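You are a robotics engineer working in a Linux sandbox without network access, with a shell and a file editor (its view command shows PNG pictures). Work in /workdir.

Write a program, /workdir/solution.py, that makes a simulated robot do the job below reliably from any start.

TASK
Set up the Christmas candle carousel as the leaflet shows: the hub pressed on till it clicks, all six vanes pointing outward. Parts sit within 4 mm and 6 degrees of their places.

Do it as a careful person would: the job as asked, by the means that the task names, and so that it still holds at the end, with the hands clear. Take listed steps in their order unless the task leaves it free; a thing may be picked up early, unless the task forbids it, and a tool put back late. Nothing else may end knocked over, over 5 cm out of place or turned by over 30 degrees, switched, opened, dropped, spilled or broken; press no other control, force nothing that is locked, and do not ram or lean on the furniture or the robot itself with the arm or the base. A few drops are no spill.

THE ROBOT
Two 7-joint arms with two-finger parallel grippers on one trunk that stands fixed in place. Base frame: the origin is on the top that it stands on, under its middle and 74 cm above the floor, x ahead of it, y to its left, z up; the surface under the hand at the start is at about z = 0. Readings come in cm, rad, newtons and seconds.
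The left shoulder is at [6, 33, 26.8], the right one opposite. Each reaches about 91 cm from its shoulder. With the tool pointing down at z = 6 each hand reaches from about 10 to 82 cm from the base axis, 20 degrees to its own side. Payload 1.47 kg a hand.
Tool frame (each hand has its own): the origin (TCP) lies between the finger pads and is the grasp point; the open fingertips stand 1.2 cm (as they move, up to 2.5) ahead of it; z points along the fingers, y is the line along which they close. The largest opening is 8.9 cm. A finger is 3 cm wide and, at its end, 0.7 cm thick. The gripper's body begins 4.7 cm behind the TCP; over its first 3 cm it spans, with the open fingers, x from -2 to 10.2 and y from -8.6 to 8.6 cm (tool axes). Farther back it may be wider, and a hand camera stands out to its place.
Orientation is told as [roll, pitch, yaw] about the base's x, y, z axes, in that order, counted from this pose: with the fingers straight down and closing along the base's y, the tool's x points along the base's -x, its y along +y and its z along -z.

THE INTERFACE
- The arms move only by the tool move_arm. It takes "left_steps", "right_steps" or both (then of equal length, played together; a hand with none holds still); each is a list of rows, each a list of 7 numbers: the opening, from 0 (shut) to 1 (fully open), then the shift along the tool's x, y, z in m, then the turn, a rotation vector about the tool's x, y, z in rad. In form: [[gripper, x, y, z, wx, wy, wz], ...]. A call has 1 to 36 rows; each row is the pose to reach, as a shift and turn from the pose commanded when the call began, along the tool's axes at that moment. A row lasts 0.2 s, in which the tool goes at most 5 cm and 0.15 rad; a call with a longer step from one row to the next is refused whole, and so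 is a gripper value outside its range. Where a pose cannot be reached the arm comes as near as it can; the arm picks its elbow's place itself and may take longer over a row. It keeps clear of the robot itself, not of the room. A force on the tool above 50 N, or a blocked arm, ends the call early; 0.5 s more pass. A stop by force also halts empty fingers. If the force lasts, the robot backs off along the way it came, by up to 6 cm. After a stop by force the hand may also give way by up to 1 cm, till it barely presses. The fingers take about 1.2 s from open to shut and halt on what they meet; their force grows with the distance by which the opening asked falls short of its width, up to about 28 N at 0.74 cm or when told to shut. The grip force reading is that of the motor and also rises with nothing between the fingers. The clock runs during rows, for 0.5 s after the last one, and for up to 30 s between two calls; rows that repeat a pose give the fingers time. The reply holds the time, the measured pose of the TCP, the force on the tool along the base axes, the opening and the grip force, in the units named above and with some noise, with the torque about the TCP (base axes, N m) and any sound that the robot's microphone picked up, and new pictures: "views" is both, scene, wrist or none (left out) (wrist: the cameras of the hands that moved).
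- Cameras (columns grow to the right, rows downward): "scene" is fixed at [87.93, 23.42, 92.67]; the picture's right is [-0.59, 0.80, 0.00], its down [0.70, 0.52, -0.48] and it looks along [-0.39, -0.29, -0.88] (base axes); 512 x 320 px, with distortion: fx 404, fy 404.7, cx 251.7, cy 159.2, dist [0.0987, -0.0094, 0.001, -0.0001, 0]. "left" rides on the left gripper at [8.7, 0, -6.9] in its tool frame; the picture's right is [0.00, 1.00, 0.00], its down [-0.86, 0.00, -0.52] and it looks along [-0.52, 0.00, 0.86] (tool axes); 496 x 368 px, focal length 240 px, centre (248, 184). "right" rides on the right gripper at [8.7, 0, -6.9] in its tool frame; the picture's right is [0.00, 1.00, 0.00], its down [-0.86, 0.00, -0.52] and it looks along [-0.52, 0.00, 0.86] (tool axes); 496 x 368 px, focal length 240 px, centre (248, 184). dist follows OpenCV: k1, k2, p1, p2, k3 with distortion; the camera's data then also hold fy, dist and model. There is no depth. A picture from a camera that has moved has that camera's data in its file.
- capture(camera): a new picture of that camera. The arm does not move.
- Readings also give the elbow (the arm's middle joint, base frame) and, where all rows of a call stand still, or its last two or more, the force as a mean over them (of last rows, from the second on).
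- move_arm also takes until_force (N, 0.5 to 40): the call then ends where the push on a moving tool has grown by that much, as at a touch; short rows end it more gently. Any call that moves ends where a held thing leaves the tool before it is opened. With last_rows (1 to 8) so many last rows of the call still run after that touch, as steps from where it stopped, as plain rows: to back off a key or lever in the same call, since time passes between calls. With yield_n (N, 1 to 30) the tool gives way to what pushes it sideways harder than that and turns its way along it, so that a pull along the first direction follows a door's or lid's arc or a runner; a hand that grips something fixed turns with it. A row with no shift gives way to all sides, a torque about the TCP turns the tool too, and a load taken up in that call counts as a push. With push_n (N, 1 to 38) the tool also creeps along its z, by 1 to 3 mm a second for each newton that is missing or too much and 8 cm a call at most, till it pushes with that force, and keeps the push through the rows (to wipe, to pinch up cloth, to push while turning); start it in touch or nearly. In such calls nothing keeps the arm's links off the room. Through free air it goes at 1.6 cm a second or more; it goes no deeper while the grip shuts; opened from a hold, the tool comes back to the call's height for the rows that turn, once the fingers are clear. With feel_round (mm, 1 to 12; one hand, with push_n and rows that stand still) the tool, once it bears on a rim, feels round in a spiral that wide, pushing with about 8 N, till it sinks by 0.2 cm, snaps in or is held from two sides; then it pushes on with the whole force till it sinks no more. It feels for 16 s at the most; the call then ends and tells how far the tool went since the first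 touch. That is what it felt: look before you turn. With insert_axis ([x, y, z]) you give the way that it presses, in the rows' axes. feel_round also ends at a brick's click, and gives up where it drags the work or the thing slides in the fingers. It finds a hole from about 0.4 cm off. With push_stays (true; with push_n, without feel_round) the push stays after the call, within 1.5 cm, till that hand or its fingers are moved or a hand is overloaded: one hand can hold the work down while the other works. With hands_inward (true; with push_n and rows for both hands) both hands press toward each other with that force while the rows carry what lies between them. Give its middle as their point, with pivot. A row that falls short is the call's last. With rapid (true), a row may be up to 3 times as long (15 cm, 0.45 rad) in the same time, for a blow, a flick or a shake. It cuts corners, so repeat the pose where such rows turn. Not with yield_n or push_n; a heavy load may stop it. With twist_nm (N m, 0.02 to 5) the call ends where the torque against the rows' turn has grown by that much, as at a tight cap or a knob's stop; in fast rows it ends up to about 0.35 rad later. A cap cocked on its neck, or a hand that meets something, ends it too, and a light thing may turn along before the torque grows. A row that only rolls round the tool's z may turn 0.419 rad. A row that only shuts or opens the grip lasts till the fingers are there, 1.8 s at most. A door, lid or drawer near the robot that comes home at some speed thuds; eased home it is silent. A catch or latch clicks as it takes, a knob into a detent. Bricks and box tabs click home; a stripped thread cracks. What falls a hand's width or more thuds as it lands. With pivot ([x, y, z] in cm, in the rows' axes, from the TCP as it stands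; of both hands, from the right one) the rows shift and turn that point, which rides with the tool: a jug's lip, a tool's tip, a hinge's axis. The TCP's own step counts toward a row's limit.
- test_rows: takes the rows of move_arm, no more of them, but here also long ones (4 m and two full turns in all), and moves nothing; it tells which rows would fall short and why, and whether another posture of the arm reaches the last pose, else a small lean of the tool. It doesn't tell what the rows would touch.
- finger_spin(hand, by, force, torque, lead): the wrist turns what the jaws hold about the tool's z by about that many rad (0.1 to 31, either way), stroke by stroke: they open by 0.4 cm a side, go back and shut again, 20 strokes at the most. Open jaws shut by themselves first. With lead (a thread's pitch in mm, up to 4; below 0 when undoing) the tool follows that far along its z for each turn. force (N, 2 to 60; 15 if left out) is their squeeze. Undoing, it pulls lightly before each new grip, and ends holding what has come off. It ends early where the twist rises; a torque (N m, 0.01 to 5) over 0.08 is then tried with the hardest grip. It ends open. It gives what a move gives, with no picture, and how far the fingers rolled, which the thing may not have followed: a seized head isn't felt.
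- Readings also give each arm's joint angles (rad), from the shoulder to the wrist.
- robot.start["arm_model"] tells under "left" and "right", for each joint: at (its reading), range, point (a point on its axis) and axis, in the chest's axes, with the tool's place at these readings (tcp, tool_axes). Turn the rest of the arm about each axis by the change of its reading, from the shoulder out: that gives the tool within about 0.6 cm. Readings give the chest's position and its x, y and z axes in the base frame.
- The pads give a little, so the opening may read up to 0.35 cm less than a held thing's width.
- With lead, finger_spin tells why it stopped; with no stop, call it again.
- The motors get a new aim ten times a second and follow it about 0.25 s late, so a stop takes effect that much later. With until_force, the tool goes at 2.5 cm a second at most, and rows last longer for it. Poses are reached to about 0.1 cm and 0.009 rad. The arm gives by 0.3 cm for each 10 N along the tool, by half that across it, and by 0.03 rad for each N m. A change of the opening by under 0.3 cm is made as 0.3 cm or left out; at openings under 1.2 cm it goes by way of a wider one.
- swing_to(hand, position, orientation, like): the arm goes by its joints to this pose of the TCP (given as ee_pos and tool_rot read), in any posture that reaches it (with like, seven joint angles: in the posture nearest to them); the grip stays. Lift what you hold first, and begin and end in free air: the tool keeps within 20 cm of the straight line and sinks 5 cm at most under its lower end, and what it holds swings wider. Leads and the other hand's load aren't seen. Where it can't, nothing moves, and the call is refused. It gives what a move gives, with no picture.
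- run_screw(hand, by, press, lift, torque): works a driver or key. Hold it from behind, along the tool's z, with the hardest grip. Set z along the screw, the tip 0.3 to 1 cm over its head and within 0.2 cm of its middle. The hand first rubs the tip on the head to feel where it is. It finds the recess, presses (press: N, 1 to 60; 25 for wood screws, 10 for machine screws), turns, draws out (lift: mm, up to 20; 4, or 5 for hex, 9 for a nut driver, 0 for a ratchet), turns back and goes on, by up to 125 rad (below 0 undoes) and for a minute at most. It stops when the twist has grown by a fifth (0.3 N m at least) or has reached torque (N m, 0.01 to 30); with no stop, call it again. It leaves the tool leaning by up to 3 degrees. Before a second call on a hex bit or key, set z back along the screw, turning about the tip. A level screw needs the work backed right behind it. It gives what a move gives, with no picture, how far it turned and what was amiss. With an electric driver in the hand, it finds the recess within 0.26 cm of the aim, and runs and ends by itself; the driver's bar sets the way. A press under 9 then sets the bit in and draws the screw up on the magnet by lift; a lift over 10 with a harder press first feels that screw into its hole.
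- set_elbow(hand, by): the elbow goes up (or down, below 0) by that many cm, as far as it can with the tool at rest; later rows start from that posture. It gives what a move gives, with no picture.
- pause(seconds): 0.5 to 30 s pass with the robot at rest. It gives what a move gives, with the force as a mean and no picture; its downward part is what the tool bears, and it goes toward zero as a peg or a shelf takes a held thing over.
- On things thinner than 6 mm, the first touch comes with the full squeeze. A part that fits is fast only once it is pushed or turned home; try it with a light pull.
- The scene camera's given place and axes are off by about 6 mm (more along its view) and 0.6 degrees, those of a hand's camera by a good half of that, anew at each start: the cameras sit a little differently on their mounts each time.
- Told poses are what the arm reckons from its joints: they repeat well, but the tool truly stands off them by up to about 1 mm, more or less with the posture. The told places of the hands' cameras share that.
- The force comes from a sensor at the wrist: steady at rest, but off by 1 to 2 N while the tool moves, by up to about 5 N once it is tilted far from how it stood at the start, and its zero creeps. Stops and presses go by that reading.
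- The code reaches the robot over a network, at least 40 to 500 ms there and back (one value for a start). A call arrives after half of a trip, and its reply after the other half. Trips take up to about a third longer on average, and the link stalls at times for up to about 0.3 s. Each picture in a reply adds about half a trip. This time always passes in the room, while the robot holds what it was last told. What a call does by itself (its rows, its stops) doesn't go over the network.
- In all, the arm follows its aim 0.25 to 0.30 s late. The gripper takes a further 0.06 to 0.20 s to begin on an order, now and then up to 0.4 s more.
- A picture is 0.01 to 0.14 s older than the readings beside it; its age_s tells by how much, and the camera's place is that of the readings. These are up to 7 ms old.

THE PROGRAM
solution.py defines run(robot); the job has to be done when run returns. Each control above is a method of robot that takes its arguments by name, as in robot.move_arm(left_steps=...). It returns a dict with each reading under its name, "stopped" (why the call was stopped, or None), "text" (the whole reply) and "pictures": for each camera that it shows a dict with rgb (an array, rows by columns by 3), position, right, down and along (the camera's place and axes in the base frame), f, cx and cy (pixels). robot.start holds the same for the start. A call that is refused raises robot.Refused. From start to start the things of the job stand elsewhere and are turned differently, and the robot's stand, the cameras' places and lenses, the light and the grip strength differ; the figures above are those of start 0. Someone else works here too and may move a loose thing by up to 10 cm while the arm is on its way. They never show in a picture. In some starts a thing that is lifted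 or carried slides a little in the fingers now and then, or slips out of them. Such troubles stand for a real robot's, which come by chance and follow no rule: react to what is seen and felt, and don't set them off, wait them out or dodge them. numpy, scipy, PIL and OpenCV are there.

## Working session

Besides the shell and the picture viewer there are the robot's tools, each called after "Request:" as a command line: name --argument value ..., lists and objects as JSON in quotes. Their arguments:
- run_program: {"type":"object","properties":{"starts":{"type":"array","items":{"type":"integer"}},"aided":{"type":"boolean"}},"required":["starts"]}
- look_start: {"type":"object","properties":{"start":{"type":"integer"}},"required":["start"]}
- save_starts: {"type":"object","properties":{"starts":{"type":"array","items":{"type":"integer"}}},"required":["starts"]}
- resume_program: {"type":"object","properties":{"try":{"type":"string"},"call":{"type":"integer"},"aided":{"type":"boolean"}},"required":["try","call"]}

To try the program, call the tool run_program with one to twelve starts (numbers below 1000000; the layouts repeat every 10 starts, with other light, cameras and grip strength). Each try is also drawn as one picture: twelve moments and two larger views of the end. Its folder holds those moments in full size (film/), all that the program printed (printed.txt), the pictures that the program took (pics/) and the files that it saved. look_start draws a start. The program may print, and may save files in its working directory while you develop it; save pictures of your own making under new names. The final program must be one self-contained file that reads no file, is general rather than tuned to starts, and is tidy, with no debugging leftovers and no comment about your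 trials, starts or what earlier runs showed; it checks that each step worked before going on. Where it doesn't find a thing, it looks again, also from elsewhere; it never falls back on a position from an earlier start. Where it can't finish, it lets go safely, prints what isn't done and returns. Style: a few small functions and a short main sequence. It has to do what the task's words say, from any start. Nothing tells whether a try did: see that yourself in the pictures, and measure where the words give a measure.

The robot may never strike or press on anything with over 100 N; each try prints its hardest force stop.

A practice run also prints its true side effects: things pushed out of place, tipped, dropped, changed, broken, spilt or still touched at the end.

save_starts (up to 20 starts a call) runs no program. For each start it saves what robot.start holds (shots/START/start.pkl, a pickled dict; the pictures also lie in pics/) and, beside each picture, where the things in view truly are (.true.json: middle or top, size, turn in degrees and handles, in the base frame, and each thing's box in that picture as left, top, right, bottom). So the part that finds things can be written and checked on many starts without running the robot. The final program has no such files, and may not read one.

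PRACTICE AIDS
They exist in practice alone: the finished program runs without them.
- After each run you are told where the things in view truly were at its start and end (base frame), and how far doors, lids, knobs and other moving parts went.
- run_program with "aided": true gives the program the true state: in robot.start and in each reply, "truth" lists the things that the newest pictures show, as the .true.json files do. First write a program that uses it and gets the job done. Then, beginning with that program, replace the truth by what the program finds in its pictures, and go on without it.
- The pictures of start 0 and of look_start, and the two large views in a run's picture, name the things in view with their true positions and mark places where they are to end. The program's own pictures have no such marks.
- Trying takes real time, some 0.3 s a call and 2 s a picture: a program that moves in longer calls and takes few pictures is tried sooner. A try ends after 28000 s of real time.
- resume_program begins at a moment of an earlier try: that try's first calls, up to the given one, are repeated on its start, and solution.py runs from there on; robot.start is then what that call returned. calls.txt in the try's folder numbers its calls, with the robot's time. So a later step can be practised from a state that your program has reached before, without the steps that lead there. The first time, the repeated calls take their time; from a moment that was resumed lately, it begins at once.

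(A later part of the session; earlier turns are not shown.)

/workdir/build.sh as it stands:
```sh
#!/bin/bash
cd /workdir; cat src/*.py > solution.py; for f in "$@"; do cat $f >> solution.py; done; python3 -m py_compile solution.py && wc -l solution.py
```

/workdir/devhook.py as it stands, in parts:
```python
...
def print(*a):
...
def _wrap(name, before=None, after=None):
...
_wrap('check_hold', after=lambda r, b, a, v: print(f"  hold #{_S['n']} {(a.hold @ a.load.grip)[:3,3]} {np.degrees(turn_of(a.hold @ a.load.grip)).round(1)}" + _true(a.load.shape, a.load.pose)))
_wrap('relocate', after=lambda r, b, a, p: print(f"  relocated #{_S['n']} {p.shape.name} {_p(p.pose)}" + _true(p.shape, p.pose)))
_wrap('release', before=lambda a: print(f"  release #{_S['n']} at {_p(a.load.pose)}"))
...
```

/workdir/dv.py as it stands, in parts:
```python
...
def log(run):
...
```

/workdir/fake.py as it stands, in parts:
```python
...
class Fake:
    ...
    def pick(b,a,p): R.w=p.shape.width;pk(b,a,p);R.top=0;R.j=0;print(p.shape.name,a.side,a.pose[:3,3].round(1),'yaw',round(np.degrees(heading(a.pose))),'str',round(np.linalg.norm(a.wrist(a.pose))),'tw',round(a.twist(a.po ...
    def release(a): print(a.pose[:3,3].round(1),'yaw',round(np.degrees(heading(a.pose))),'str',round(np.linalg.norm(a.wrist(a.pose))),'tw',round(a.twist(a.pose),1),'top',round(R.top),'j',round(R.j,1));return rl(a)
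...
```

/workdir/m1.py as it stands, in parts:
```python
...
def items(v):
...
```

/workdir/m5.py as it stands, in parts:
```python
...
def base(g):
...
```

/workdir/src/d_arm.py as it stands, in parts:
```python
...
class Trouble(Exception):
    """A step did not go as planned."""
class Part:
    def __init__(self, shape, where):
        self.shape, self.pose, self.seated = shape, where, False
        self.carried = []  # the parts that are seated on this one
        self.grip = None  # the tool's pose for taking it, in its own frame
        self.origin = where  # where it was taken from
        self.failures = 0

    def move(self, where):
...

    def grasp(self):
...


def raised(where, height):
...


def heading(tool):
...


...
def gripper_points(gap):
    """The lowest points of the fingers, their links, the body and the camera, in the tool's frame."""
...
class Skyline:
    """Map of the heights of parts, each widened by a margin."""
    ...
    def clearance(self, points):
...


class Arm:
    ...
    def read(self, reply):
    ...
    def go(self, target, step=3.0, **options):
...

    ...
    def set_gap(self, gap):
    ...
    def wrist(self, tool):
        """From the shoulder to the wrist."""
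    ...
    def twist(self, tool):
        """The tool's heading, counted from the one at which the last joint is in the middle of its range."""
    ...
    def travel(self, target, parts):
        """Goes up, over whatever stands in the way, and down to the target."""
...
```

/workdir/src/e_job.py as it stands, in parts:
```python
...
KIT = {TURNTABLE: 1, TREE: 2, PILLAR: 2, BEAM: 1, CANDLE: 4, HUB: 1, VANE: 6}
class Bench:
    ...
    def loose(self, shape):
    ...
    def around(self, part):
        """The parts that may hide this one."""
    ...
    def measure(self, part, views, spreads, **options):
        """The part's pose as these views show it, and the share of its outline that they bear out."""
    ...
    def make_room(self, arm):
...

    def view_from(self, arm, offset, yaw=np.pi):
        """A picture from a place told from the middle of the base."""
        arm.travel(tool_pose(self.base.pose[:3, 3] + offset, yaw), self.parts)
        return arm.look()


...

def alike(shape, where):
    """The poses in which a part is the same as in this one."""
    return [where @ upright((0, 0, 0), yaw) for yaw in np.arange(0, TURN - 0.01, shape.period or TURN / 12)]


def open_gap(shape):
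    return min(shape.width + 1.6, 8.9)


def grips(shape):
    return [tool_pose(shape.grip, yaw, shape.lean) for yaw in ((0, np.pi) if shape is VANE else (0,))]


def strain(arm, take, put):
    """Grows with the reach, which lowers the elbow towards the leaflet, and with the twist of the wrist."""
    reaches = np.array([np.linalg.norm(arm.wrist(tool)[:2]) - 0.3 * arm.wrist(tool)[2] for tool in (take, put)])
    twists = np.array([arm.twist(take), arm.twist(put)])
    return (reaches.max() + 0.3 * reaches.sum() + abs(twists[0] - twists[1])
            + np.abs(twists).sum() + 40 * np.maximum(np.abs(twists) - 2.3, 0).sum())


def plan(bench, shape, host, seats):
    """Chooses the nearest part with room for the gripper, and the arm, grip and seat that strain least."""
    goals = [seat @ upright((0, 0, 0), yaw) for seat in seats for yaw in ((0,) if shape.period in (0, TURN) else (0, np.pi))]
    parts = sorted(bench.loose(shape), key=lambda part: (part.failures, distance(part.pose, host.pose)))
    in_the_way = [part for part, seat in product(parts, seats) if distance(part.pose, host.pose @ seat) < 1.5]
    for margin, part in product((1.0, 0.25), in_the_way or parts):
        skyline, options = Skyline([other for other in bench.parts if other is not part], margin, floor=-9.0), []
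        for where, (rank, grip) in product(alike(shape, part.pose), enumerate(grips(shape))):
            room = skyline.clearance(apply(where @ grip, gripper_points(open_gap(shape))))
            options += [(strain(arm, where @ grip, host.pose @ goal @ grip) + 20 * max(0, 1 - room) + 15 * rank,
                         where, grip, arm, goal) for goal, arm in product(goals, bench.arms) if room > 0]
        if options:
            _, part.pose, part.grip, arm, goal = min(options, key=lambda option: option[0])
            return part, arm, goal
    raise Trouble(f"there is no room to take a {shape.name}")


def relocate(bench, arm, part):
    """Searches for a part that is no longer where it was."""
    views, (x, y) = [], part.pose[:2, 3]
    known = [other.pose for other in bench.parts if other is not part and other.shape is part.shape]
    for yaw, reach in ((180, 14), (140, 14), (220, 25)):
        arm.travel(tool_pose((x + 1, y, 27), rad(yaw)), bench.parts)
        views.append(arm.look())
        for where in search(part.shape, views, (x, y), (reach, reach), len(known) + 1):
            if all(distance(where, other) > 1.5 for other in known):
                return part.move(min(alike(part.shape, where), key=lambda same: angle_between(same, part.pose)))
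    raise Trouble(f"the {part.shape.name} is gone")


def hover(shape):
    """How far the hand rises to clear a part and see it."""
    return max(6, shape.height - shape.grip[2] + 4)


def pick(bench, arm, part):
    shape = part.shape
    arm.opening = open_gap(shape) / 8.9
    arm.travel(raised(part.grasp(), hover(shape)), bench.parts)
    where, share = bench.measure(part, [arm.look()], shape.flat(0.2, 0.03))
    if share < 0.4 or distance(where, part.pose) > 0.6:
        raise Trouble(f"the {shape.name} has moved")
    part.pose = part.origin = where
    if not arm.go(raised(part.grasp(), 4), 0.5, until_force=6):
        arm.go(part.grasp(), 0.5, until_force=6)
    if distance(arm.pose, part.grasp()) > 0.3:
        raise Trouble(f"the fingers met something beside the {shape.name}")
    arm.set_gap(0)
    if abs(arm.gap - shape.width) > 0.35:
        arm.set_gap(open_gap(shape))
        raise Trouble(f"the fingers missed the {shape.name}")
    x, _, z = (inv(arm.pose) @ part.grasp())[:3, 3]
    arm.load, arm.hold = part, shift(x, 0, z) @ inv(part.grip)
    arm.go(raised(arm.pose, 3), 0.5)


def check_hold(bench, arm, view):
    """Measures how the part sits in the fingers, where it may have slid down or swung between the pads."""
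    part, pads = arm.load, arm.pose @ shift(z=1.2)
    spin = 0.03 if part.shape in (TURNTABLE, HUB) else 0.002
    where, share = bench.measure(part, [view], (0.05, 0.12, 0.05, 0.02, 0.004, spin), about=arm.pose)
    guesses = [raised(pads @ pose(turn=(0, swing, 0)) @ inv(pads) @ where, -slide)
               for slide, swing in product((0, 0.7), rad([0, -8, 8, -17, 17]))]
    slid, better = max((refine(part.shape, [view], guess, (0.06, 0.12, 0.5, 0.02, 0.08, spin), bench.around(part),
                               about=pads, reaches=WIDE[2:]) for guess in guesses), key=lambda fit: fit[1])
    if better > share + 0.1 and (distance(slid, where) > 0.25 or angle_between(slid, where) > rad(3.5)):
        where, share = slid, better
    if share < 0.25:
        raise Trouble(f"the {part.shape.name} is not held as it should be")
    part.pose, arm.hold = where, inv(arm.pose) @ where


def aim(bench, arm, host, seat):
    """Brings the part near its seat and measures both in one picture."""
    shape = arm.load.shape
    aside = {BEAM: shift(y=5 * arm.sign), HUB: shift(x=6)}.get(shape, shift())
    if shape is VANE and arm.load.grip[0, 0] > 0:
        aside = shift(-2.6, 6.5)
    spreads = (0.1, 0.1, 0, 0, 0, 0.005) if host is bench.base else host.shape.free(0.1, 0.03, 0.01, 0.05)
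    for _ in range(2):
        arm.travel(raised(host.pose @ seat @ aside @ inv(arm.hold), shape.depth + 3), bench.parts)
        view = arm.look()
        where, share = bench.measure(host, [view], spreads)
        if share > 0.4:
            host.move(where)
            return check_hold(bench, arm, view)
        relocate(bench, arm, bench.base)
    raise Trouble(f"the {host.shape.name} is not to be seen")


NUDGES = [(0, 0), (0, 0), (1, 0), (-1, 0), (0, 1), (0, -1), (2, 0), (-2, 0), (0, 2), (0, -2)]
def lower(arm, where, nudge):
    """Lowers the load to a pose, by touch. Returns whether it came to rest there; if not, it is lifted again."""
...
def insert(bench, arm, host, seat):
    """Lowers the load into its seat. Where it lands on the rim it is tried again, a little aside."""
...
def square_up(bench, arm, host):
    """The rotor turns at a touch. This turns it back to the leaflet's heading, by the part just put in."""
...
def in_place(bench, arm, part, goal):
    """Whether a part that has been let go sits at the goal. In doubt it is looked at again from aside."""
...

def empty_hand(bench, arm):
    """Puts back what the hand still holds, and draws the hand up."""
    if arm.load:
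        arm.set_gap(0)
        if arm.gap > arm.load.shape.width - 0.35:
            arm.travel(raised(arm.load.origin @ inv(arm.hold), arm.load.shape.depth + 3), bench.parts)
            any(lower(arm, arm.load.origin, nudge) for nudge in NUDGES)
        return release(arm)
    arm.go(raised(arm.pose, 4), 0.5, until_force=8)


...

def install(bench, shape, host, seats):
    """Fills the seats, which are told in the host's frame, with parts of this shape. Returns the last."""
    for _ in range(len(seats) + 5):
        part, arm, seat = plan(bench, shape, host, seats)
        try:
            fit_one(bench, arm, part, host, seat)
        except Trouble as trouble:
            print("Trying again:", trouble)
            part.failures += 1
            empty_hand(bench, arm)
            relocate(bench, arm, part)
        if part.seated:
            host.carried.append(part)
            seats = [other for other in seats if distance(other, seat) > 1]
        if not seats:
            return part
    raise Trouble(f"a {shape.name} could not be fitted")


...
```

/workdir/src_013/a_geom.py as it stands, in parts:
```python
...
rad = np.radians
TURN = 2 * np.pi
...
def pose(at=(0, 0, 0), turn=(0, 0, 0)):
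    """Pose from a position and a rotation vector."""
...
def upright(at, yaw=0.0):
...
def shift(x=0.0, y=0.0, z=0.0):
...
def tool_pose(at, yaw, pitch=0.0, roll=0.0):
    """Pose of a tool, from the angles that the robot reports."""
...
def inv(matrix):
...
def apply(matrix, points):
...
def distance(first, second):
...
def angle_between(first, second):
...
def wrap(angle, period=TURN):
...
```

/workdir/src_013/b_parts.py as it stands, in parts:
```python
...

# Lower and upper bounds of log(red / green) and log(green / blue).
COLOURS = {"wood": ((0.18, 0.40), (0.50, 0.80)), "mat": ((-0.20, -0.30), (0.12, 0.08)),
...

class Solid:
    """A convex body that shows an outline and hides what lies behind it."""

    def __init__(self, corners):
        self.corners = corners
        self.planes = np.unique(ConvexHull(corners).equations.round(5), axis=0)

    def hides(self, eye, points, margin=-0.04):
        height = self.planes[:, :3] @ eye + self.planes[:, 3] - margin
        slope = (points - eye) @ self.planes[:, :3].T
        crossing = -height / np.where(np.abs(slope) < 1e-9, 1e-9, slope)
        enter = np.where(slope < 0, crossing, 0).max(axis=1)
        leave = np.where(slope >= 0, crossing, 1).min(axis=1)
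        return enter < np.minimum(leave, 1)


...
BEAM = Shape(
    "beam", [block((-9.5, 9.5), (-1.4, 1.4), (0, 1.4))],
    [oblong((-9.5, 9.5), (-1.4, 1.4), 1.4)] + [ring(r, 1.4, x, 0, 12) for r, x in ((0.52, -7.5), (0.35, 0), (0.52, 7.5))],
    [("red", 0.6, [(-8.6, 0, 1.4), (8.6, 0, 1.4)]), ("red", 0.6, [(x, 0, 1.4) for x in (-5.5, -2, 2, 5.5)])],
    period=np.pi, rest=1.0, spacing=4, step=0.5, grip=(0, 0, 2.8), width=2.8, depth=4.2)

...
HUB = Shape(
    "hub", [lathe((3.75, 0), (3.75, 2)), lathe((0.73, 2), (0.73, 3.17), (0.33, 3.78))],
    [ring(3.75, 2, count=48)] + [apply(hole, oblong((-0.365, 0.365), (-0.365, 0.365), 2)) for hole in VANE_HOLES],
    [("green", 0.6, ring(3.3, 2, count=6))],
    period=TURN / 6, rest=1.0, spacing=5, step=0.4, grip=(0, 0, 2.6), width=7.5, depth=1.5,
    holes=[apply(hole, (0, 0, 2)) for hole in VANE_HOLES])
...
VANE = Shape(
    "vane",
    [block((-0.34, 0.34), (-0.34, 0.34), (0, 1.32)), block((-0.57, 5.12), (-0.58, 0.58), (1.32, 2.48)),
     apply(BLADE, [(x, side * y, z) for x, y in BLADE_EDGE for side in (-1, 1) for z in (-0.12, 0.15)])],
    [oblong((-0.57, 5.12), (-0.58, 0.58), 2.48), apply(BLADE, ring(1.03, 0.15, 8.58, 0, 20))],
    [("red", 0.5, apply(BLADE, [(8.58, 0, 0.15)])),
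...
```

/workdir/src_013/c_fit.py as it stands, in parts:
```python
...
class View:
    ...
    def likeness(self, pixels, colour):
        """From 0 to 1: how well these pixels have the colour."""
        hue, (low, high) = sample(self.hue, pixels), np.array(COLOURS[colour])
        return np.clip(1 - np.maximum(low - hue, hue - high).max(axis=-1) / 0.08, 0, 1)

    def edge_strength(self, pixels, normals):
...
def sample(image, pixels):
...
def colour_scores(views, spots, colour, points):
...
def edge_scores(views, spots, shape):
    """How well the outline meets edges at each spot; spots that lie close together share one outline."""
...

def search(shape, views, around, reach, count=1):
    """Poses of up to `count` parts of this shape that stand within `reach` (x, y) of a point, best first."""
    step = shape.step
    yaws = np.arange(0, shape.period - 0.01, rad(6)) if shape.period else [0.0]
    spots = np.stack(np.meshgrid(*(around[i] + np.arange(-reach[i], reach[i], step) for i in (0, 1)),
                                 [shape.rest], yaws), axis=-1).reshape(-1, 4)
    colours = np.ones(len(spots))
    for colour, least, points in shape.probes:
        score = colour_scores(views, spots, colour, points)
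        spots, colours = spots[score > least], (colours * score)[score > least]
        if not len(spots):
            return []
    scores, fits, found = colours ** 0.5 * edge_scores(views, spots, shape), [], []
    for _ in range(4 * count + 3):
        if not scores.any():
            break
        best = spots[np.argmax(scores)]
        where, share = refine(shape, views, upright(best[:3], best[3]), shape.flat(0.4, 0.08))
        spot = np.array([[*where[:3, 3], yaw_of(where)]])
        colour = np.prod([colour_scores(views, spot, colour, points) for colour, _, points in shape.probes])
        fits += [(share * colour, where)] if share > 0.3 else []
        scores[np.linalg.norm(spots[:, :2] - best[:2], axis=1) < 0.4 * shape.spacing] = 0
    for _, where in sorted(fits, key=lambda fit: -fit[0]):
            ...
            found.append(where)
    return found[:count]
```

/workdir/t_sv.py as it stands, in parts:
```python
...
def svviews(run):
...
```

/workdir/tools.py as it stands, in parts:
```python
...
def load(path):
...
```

View /workdir/v/a.png

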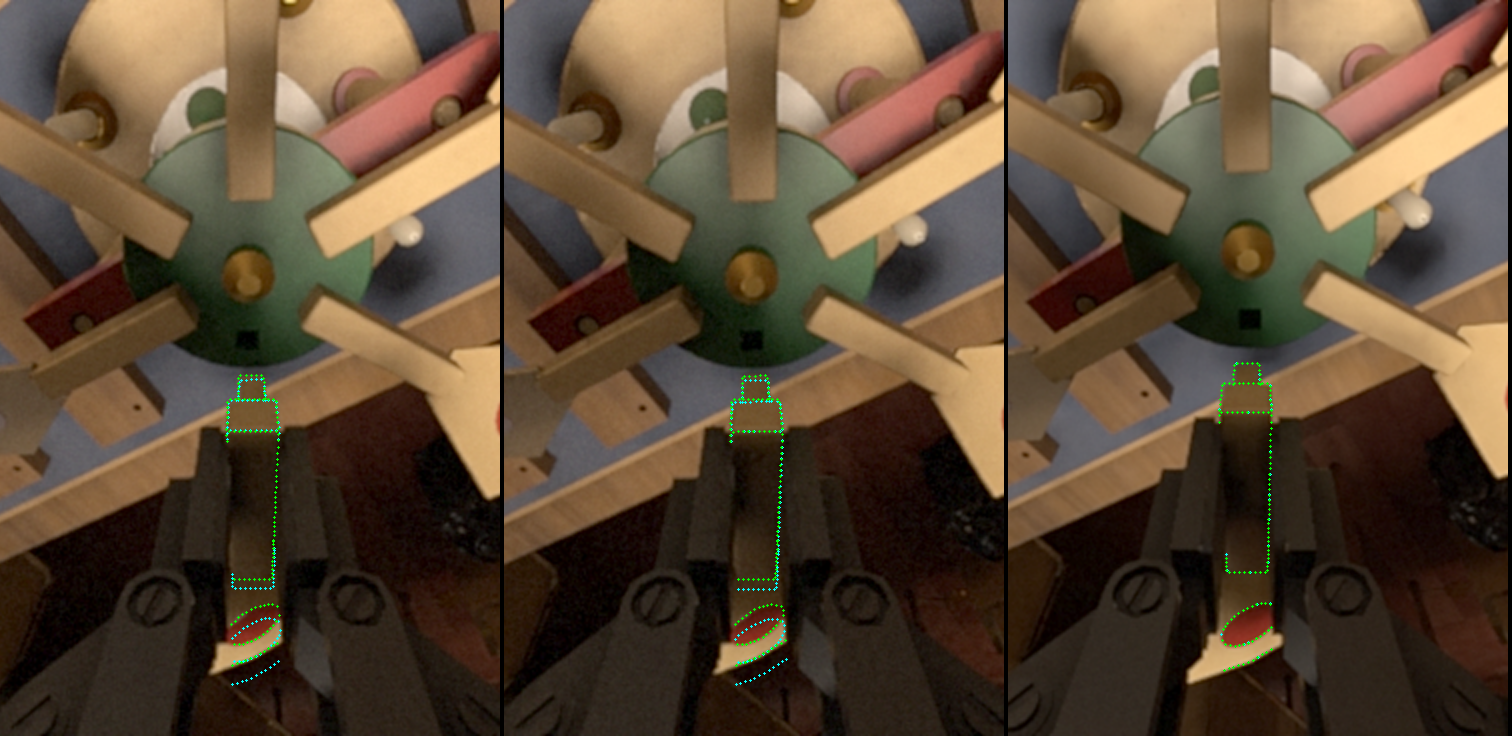

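```bash
cd /workdir && rm -rf src_014 && cp -r src src_014 && python3 - <<'E'
def sub(f,a,b,n=1):
    s=open(f).read(); assert s.count(a)==n,(f,a,s.count(a)); open(f,'w').write(s.replace(a,b))
def between(f,a,b,new):
    s=open(f).read(); i=s.index(a); j=s.index(b,i); open(f,'w').write(s[:i]+new+s[j:])
B,C,D,J='src/b_parts.py','src/c_fit.py','src/d_arm.py','src/e_job.py'
between(B,"# Lower and upper","\n\nclass Solid",'''# Ranges, each with the lower and upper bounds of log(red / green) and log(green / blue).
COLOURS = {"wood": [((0.18, 0.40), (0.50, 0.80))], "mat": [((-0.20, -0.30), (0.12, 0.08))],
           "red": [((0.52, -0.20), (2.50, 0.90))], "green": [((-2.00, 0.20), (-0.05, 2.00))],
           "ivory": [((0.08, 0.14), (0.32, 0.38))],
           "glossy red": [((0.25, -0.20), (0.90, 0.28)), ((0.90, -0.20), (2.50, 0.55))]}
''')
sub(B,'''    [("red", 0.6, [(-8.6, 0, 1.4), (8.6, 0, 1.4)]), ("red", 0.6, [(x, 0, 1.4) for x in (-5.5, -2, 2, 5.5)])],
''','''    [("glossy red", 0.6, [(x, 0, 1.4) for x in xs]) for xs in ((-8.6, 8.6), (-5.5, -2, 2, 5.5))],
''')
sub(C,'''        hue, (low, high) = sample(self.hue, pixels), np.array(COLOURS[colour])
        return np.clip(1 - np.maximum(low - hue, hue - high).max(axis=-1) / 0.08, 0, 1)
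''','''        hue = sample(self.hue, pixels)
        outside = np.min([np.maximum(low - hue, hue - high).max(axis=-1) for low, high in COLOURS[colour]], axis=0)
        return np.clip(1 - outside / 0.08, 0, 1)
''')
between(C,"def search(","    for _ in range(4 * count + 3):",'''def coloured_spots(shape, views, around, reach):
    """Rows of x, y, z, yaw and a score for the places that have the shape's colours."""
    xs, ys = (around[i] + np.arange(-reach[i], reach[i], shape.step) for i in (0, 1))
    for yaw in np.arange(0, shape.period - 0.01, rad(6)) if shape.period else [0.0]:
        spots = np.stack(np.meshgrid(xs, ys, shape.rest, yaw, 1.0), axis=-1).reshape(-1, 5)
        for colour, least, points in shape.probes:
            if len(spots):
                score = colour_scores(views, spots[:, :4], colour, points)
                spots[:, 4] *= score
                spots = spots[score > least]
        yield spots


def search(shape, views, around, reach, count=1):
    """Poses of up to `count` parts of this shape that stand within `reach` (x, y) of a point, best first."""
    spots, colours = np.hsplit(np.vstack(list(coloured_spots(shape, views, around, reach))), [4])
    if not len(spots):
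        return []
    scores, fits, found = colours.ravel() ** 0.5 * edge_scores(views, spots, shape), [], []
''')
sub(D,'''        self.origin = where  # where it was taken from
        self.failures = 0
''','''        self.home = self.origin = where  # where it was first seen, and where it was last taken from
        self.failures, self.blocked = 0, []  # blocked: grasps that the fingers could not get down to
''')
between(J,"def alike(","def open_gap",'''def alike(shape, where):
    """The poses in which a part is the same as in this one."""
    return [where @ upright((0, 0, 0), yaw) for yaw in np.arange(0, TURN - 0.01, shape.period or TURN / 12)]


def turned_like(part, where):
    return min(alike(part.shape, where), key=lambda same: angle_between(same, part.pose))


''')
between(J,"def grips(","def hover(",'''def grips(shape):
    """The ways to hold a shape, each with a cost. The beam's ends serve when its middle is hemmed in."""
    usual = tool_pose(shape.grip, 0, shape.lean)
    others = {VANE: [(tool_pose(shape.grip, np.pi), 15)], BEAM: [(shift(x) @ usual, 200) for x in (-8.2, 8.2)]}
    return [(usual, 0)] + others.get(shape, [])


def strain(arm, take, put):
    """Grows with the reach, which lowers the elbow towards the leaflet, and with the twist of the wrist."""
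    reaches = np.array([np.linalg.norm(arm.wrist(tool)[:2]) - 0.3 * arm.wrist(tool)[2] for tool in (take, put)])
    twists = np.array([arm.twist(take), arm.twist(put)])
    return (reaches.max() + 3 * max(reaches.max() - 62, 0) + 0.3 * reaches.sum() + abs(twists[0] - twists[1])
            + np.abs(twists).sum() + 40 * np.maximum(np.abs(twists) - 2.3, 0).sum())


def room_for(part, tool, skyline):
    """How far the open gripper stays above the other parts; 0 where it has already met something."""
    if any(distance(tool, met) < 1.5 and abs(wrap(heading(tool) - heading(met), np.pi)) < 0.4 for met in part.blocked):
        return 0
    return skyline.clearance(apply(tool, gripper_points(open_gap(part.shape))))


def plan(bench, shape, host, seats):
    """Chooses the nearest part with room for the gripper, and the arm, grip and seat that strain least."""
    goals = [seat @ upright((0, 0, 0), yaw) for seat in seats for yaw in ((0,) if shape.period in (0, TURN) else (0, np.pi))]
    parts = sorted(bench.loose(shape), key=lambda part: (part.failures, distance(part.pose, host.pose)))
    in_the_way = [part for part, seat in product(parts, seats) if distance(part.pose, host.pose @ seat) < 1.5]
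    for margin, part in product((1.0, 0.25), in_the_way or parts):
        skyline, options = Skyline([other for other in bench.parts if other is not part], margin, floor=-9.0), []
        for where, (grip, cost) in product(alike(shape, part.pose), grips(shape)):
            room = room_for(part, where @ grip, skyline)
            options += [(strain(arm, where @ grip, host.pose @ goal @ grip) + 20 * max(0, 1 - room) + cost,
                         where, grip, arm, goal) for goal, arm in product(goals, bench.arms) if room > 0]
        if options:
            _, part.pose, part.grip, arm, goal = min(options, key=lambda option: option[0])
            return part, arm, goal
    raise Trouble(f"there is no room to take a {shape.name}")


def relocate(bench, part):
    """Searches for a part that may have been moved or dropped."""
    arm = min(bench.arms, key=lambda arm: np.linalg.norm(arm.shoulder - part.pose[:3, 3]))
    known = [other.pose for other in bench.parts if other is not part and other.shape is part.shape]
    x, y, _ = (part.pose - bench.base.pose)[:3, 3]
    bench.make_room(arm)
    views = []
    for reach, places in ((14, ((-6, 180), (3, 180), (12, 180))), (25, ((12, 150), (0, 150), (0, 210)))):
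        views += [bench.view_from(arm, (x / 2, y + side * arm.sign, 27), rad(yaw), rad(15)) for side, yaw in places]
        for where in search(part.shape, views, part.pose[:2, 3], (reach, reach), len(known) + 1):
            if all(distance(where, other) > 1.5 for other in known):
                part.blocked = part.blocked if distance(where, part.pose) < 0.5 else []
                return part.move(turned_like(part, where))
    raise Trouble(f"the {part.shape.name} is not to be found standing")


''')
sub(J,'''    def view_from(self, arm, offset, yaw=np.pi):
        """A picture from a place told from the middle of the base."""
        arm.travel(tool_pose(self.base.pose[:3, 3] + offset, yaw), self.parts)
''','''    def view_from(self, arm, offset, yaw=np.pi, pitch=0.0):
        """A picture from a place told from the middle of the base."""
        arm.travel(tool_pose(self.base.pose[:3, 3] + offset, yaw, pitch), self.parts)
''')
sub(J,'''    if distance(arm.pose, part.grasp()) > 0.3:
''','''    if distance(arm.pose, part.grasp()) > 0.3:
        part.blocked.append(part.grasp())
''')
sub(J,'''    where, share = bench.measure(part, [view], (0.05, 0.12, 0.05, 0.02, 0.004, spin), about=arm.pose)
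''','''    droop = 0.04 if part.shape is VANE else 0.004
    where, share = bench.measure(part, [view], (0.05, 0.12, 0.05, 0.02, droop, spin), about=pads)
''')
sub(J,"rad([0, -8, 8, -17, 17])","rad([0, -3.5, 3.5, -9, 9, -16, 16])")
sub(J,"angle_between(slid, where) > rad(3.5)","angle_between(slid, where) > rad(2)")
sub(J,"relocate(bench, arm, bench.base)","relocate(bench, bench.base)")
sub(J,"relocate(bench, arm, part)","relocate(bench, part)")
between(J,"def empty_hand","def install",'''def put_down(bench, arm, where):
    """Stands the load in a place of the kit."""
    depth = arm.load.shape.depth
    arm.travel(raised(where @ inv(arm.hold), depth + 3), bench.parts)
    if not any(lower(arm, where, nudge) for nudge in NUDGES[1:]):
        arm.go(raised(arm.command, -depth - 3), 0.1, until_force=4)
    release(arm)


def empty_hand(bench, arm):
    """Puts back what the hand still holds, and draws the hand up."""
    if not arm.load:
        return arm.go(raised(arm.pose, 4), 0.5, until_force=8)
    arm.set_gap(0)
    if arm.gap < arm.load.shape.width - 0.35:
        return release(arm)
    put_down(bench, arm, arm.load.origin)


def fit_one(bench, arm, part, host, seat):
    bench.make_room(arm)
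    pick(bench, arm, part)
    if part.shape is BEAM and part.grip[0, 3]:  # held by an end: first to where its middle can be taken
        return put_down(bench, arm, turned_like(part, part.home))
    arm.sounds.clear()
    insert(bench, arm, host, seat)
    square_up(bench, arm, host)
    release(arm)
    part.seated = in_place(bench, arm, part, host.pose @ seat)


''')
sub(J,"range(len(seats) + 5)","range(len(seats) + 7)")
sub('devhook.py',"_wrap('relocate', after=lambda r, b, a, p:","_wrap('relocate', after=lambda r, b, p:")
E
./build.sh && python3 fake.py | cut -c1-130 | awk 'NR<=12 || (NR>19 && NR<=31)'; python3 - <<'E'
import sys; sys.path.insert(0,'/workdir')
from dev import *
print(tool_pose((0,0,0),np.pi,rad(15))[:3,2])
E
cat > t_mem.py <<'E'
from t_sv import *
import tracemalloc,time
V,P=svviews('014_start24')
tracemalloc.start()
for S,c in KIT.items():
    tracemalloc.reset_peak();t=time.time();r=search(S,V,(46.8,-13.5),(22,50),c);print(S.name,len(r),round(time.time()-t,1),tracemalloc.get_traced_memory()[1]>>20,'MB',flush=True)
E
python3 t_mem.py; python3 t_rel.py
```

```text
1047 solution.py
turntable left [39.3 21.7 19.3] yaw 180 str 39 tw 0.3 -> [ 46.8 -13.5  18.1] yaw 180 str 64 tw 0.9 top 30 j 0.9
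tree right [53.8  4.   8.3] yaw 90 str 55 tw -2.1 -> [ 50.9 -13.5   9.3] yaw 180 str 58 tw -0.3 top 24 j 2.7
tree left [53.8 12.   8.3] yaw -90 str 49 tw 1.8 -> [ 42.7 -13.5   9.3] yaw 0 str 54 tw -2.1 top 25 j 2.2
pillar right [36.8  4.5 16.7] yaw 120 str 51 tw -1.9 -> [ 46.8 -21.   15.5] yaw 90 str 45 tw -1.9 top 34 j 2.4
pillar right [36.8 11.  16.7] yaw -90 str 56 tw 0.6 -> [46.8 -6.  15.5] yaw -90 str 51 tw 1.0 top 22 j 0.5
beam left [60.8 15.5  6.8] yaw 90 str 58 tw -1.3 -> [ 46.8 -13.5  19.1] yaw 90 str 64 tw -0.7 top 26 j 1.2
candle right [45.3  3.4 10.2] yaw -90 str 58 tw 0.8 -> [ 53.7 -20.    9.2] yaw 180 str 55 tw -0.2 top 25 j 0.7
candle right [46.7  7.2 10.2] yaw 120 str 57 tw -1.7 -> [53.7 -7.   9.2] yaw -180 str 59 tw -0.5 top 22 j 2.3
candle left [45.  11.8 10.2] yaw 30 str 43 tw -2.0 -> [39.9 -7.   9.2] yaw 0 str 50 tw -2.2 top 20 j 2.2
candle left [46.2 16.3 10.2] yaw 30 str 41 tw -2.1 -> [ 39.9 -20.    9.2] yaw 0 str 61 tw -2.1 top 25 j 2.2
hub left [52.8 22.5  6.6] yaw 150 str 48 tw -0.3 -> [ 46.8 -13.5  21.7] yaw 90 str 65 tw -0.7 top 26 j 0.8
The hub has clicked.
turntable left [44.3 21.7 19.3] yaw 180 str 43 tw 0.3 -> [ 51.8 -13.5  18.1] yaw 180 str 67 tw 0.8 top 30 j 0.8
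tree right [58.8  4.   8.2] yaw 90 str 60 tw -2.1 -> [ 55.9 -13.5   9.3] yaw 180 str 62 tw -0.3 top 24 j 2.6
tree left [58.8 12.   8.2] yaw -90 str 54 tw 1.8 -> [ 47.7 -13.5   9.3] yaw 0 str 57 tw -2.2 top 25 j 2.3
pillar right [41.8  4.5 16.7] yaw 120 str 54 tw -1.9 -> [ 51.8 -21.   15.5] yaw 90 str 49 tw -1.8 top 34 j 2.3
pillar right [41.8 11.  16.7] yaw -120 str 59 tw 0.2 -> [51.8 -6.  15.5] yaw -90 str 55 tw 1.0 top 22 j 0.6
beam left [65.8 15.5  6.8] yaw 90 str 62 tw -1.3 -> [ 51.8 -13.5  19.1] yaw 90 str 67 tw -0.8 top 26 j 1.3
candle right [50.3  3.4 10.2] yaw -90 str 61 tw 0.8 -> [ 58.7 -20.    9.2] yaw 180 str 60 tw -0.2 top 25 j 0.7
candle right [51.8  7.3 10.2] yaw 150 str 63 tw -1.2 -> [58.7 -7.   9.2] yaw 180 str 64 tw -0.4 top 21 j 1.7
candle left [50.  11.8 10.2] yaw 30 str 47 tw -2.1 -> [44.9 -7.   9.2] yaw 0 str 53 tw -2.3 top 20 j 2.3
candle left [51.2 16.3 10.2] yaw 30 str 46 tw -2.2 -> [ 44.9 -20.    9.2] yaw 0 str 63 tw -2.1 top 25 j 2.2
hub left [57.8 22.5  6.6] yaw 150 str 53 tw -0.3 -> [ 51.8 -13.5  21.7] yaw 90 str 68 tw -0.8 top 26 j 0.8
The hub has clicked.
[ 0.259 -0.    -0.966]
turntable 1 18.9 13 MB
tree 2 4.4 24 MB
pillar 2 7.6 29 MB
beam 1 6.6 4 MB
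candle 4 4.6 24 MB
hub 1 4.7 19 MB
vane 6 28.9 7 MB
014_start26 114 [57.474  7.92 ] 91 0.97 [array([1.]), array([1.])] [0.596 0.12 ]
014_start26 114 [57.567  1.315] 91 0.55 [array([0.5]), array([0.75])] [0.49  0.066]
014_start26 114 [71.082 12.188] 90 0.36 [array([1.]), array([0.56])] [0.75  0.422]
014_start26 122 [57.455  7.943] 91 0.87 [array([1.]), array([1.])] [0.576 0.125]
014_start26 122 [57.567  0.56 ] 91 0.46 [array([0.5]), array([0.75])] [0.316 0.044]
014_start26 136 [57.482  7.954] 91 0.9 [array([1.]), array([1.])] [0.571 0.124]
014_start26 136 [57.588  0.623] 91 0.44 [array([0.5]), array([0.75])] [0.32  0.045]
014_start26 144 [57.458  7.934] 91 0.94 [array([1.]), array([1.])] [0.551 0.123]
014_start26 144 [57.59   0.505] 91 0.48 [array([0.5]), array([0.75])] [0.316 0.042]
014_start20 136 [60.993 15.374] 90 0.81 [array([1.]), array([1.])] [0.583 0.139]
014_start20 126 [60.775 15.483] 90 0.94 [array([0.87]), array([0.74])] [1.113 0.388]
```

```bash
cd /workdir && python3 - <<'E'
import pickle
K={i:[round(float(x),1) for x in pickle.load(open(f'shots/{i}/start.pkl','rb'))['left_ee_pos']] for i in range(30)}
print(K[27],K[28],K[29],[i for i in K if K[i] in (K[27],K[28],K[29])])
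open('inject.py','w').write(f'''
# ---- test-only fault injection
_KEY = {{'stale': {K[27]}, 'stuck': {K[28]}, 'drop': {K[29]}}}
_done = set()
def _mode(b):
    p = b.robot.start['left_ee_pos']
    return next((k for k, v in _KEY.items() if np.abs(np.subtract(v, p)).max() < 0.12), None)
def _once(*k):
    if k in _done: return False
    _done.add(k); return True
_fit_one, _insert = fit_one, insert
def fit_one(b, arm, part, host, seat):
    if _mode(b) == 'stale' and _once('s', part.shape.name):
        d = {{'hub': (3, 4), 'beam': (2, 5), 'turntable': (3, 3)}}.get(part.shape.name, (1.2, 1.0))
        print('INJECT stale', part.shape.name); part.pose = shift(*d) @ part.pose
    return _fit_one(b, arm, part, host, seat)
def insert(b, arm, host, seat):
    if _mode(b) == 'stuck' and _once('i', arm.load.shape.name):
        aim(b, arm, host, seat); raise Trouble('INJECT stuck')
    if _mode(b) == 'drop' and arm.load.shape in (HUB, BEAM, VANE) and _once('d', arm.load.shape.name):
        arm.go(shift(0.5, -0.7, 2) @ arm.pose); arm.set_gap(8.9); raise Trouble('INJECT drop')
    return _insert(b, arm, host, seat)
''')
E
./build.sh devhook.py inject.py
```

```text
[37.5, 11.4, 30.2] [44.0, 14.2, 29.3] [43.6, 15.6, 25.2] [27, 28, 29]
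1136 solution.py
```

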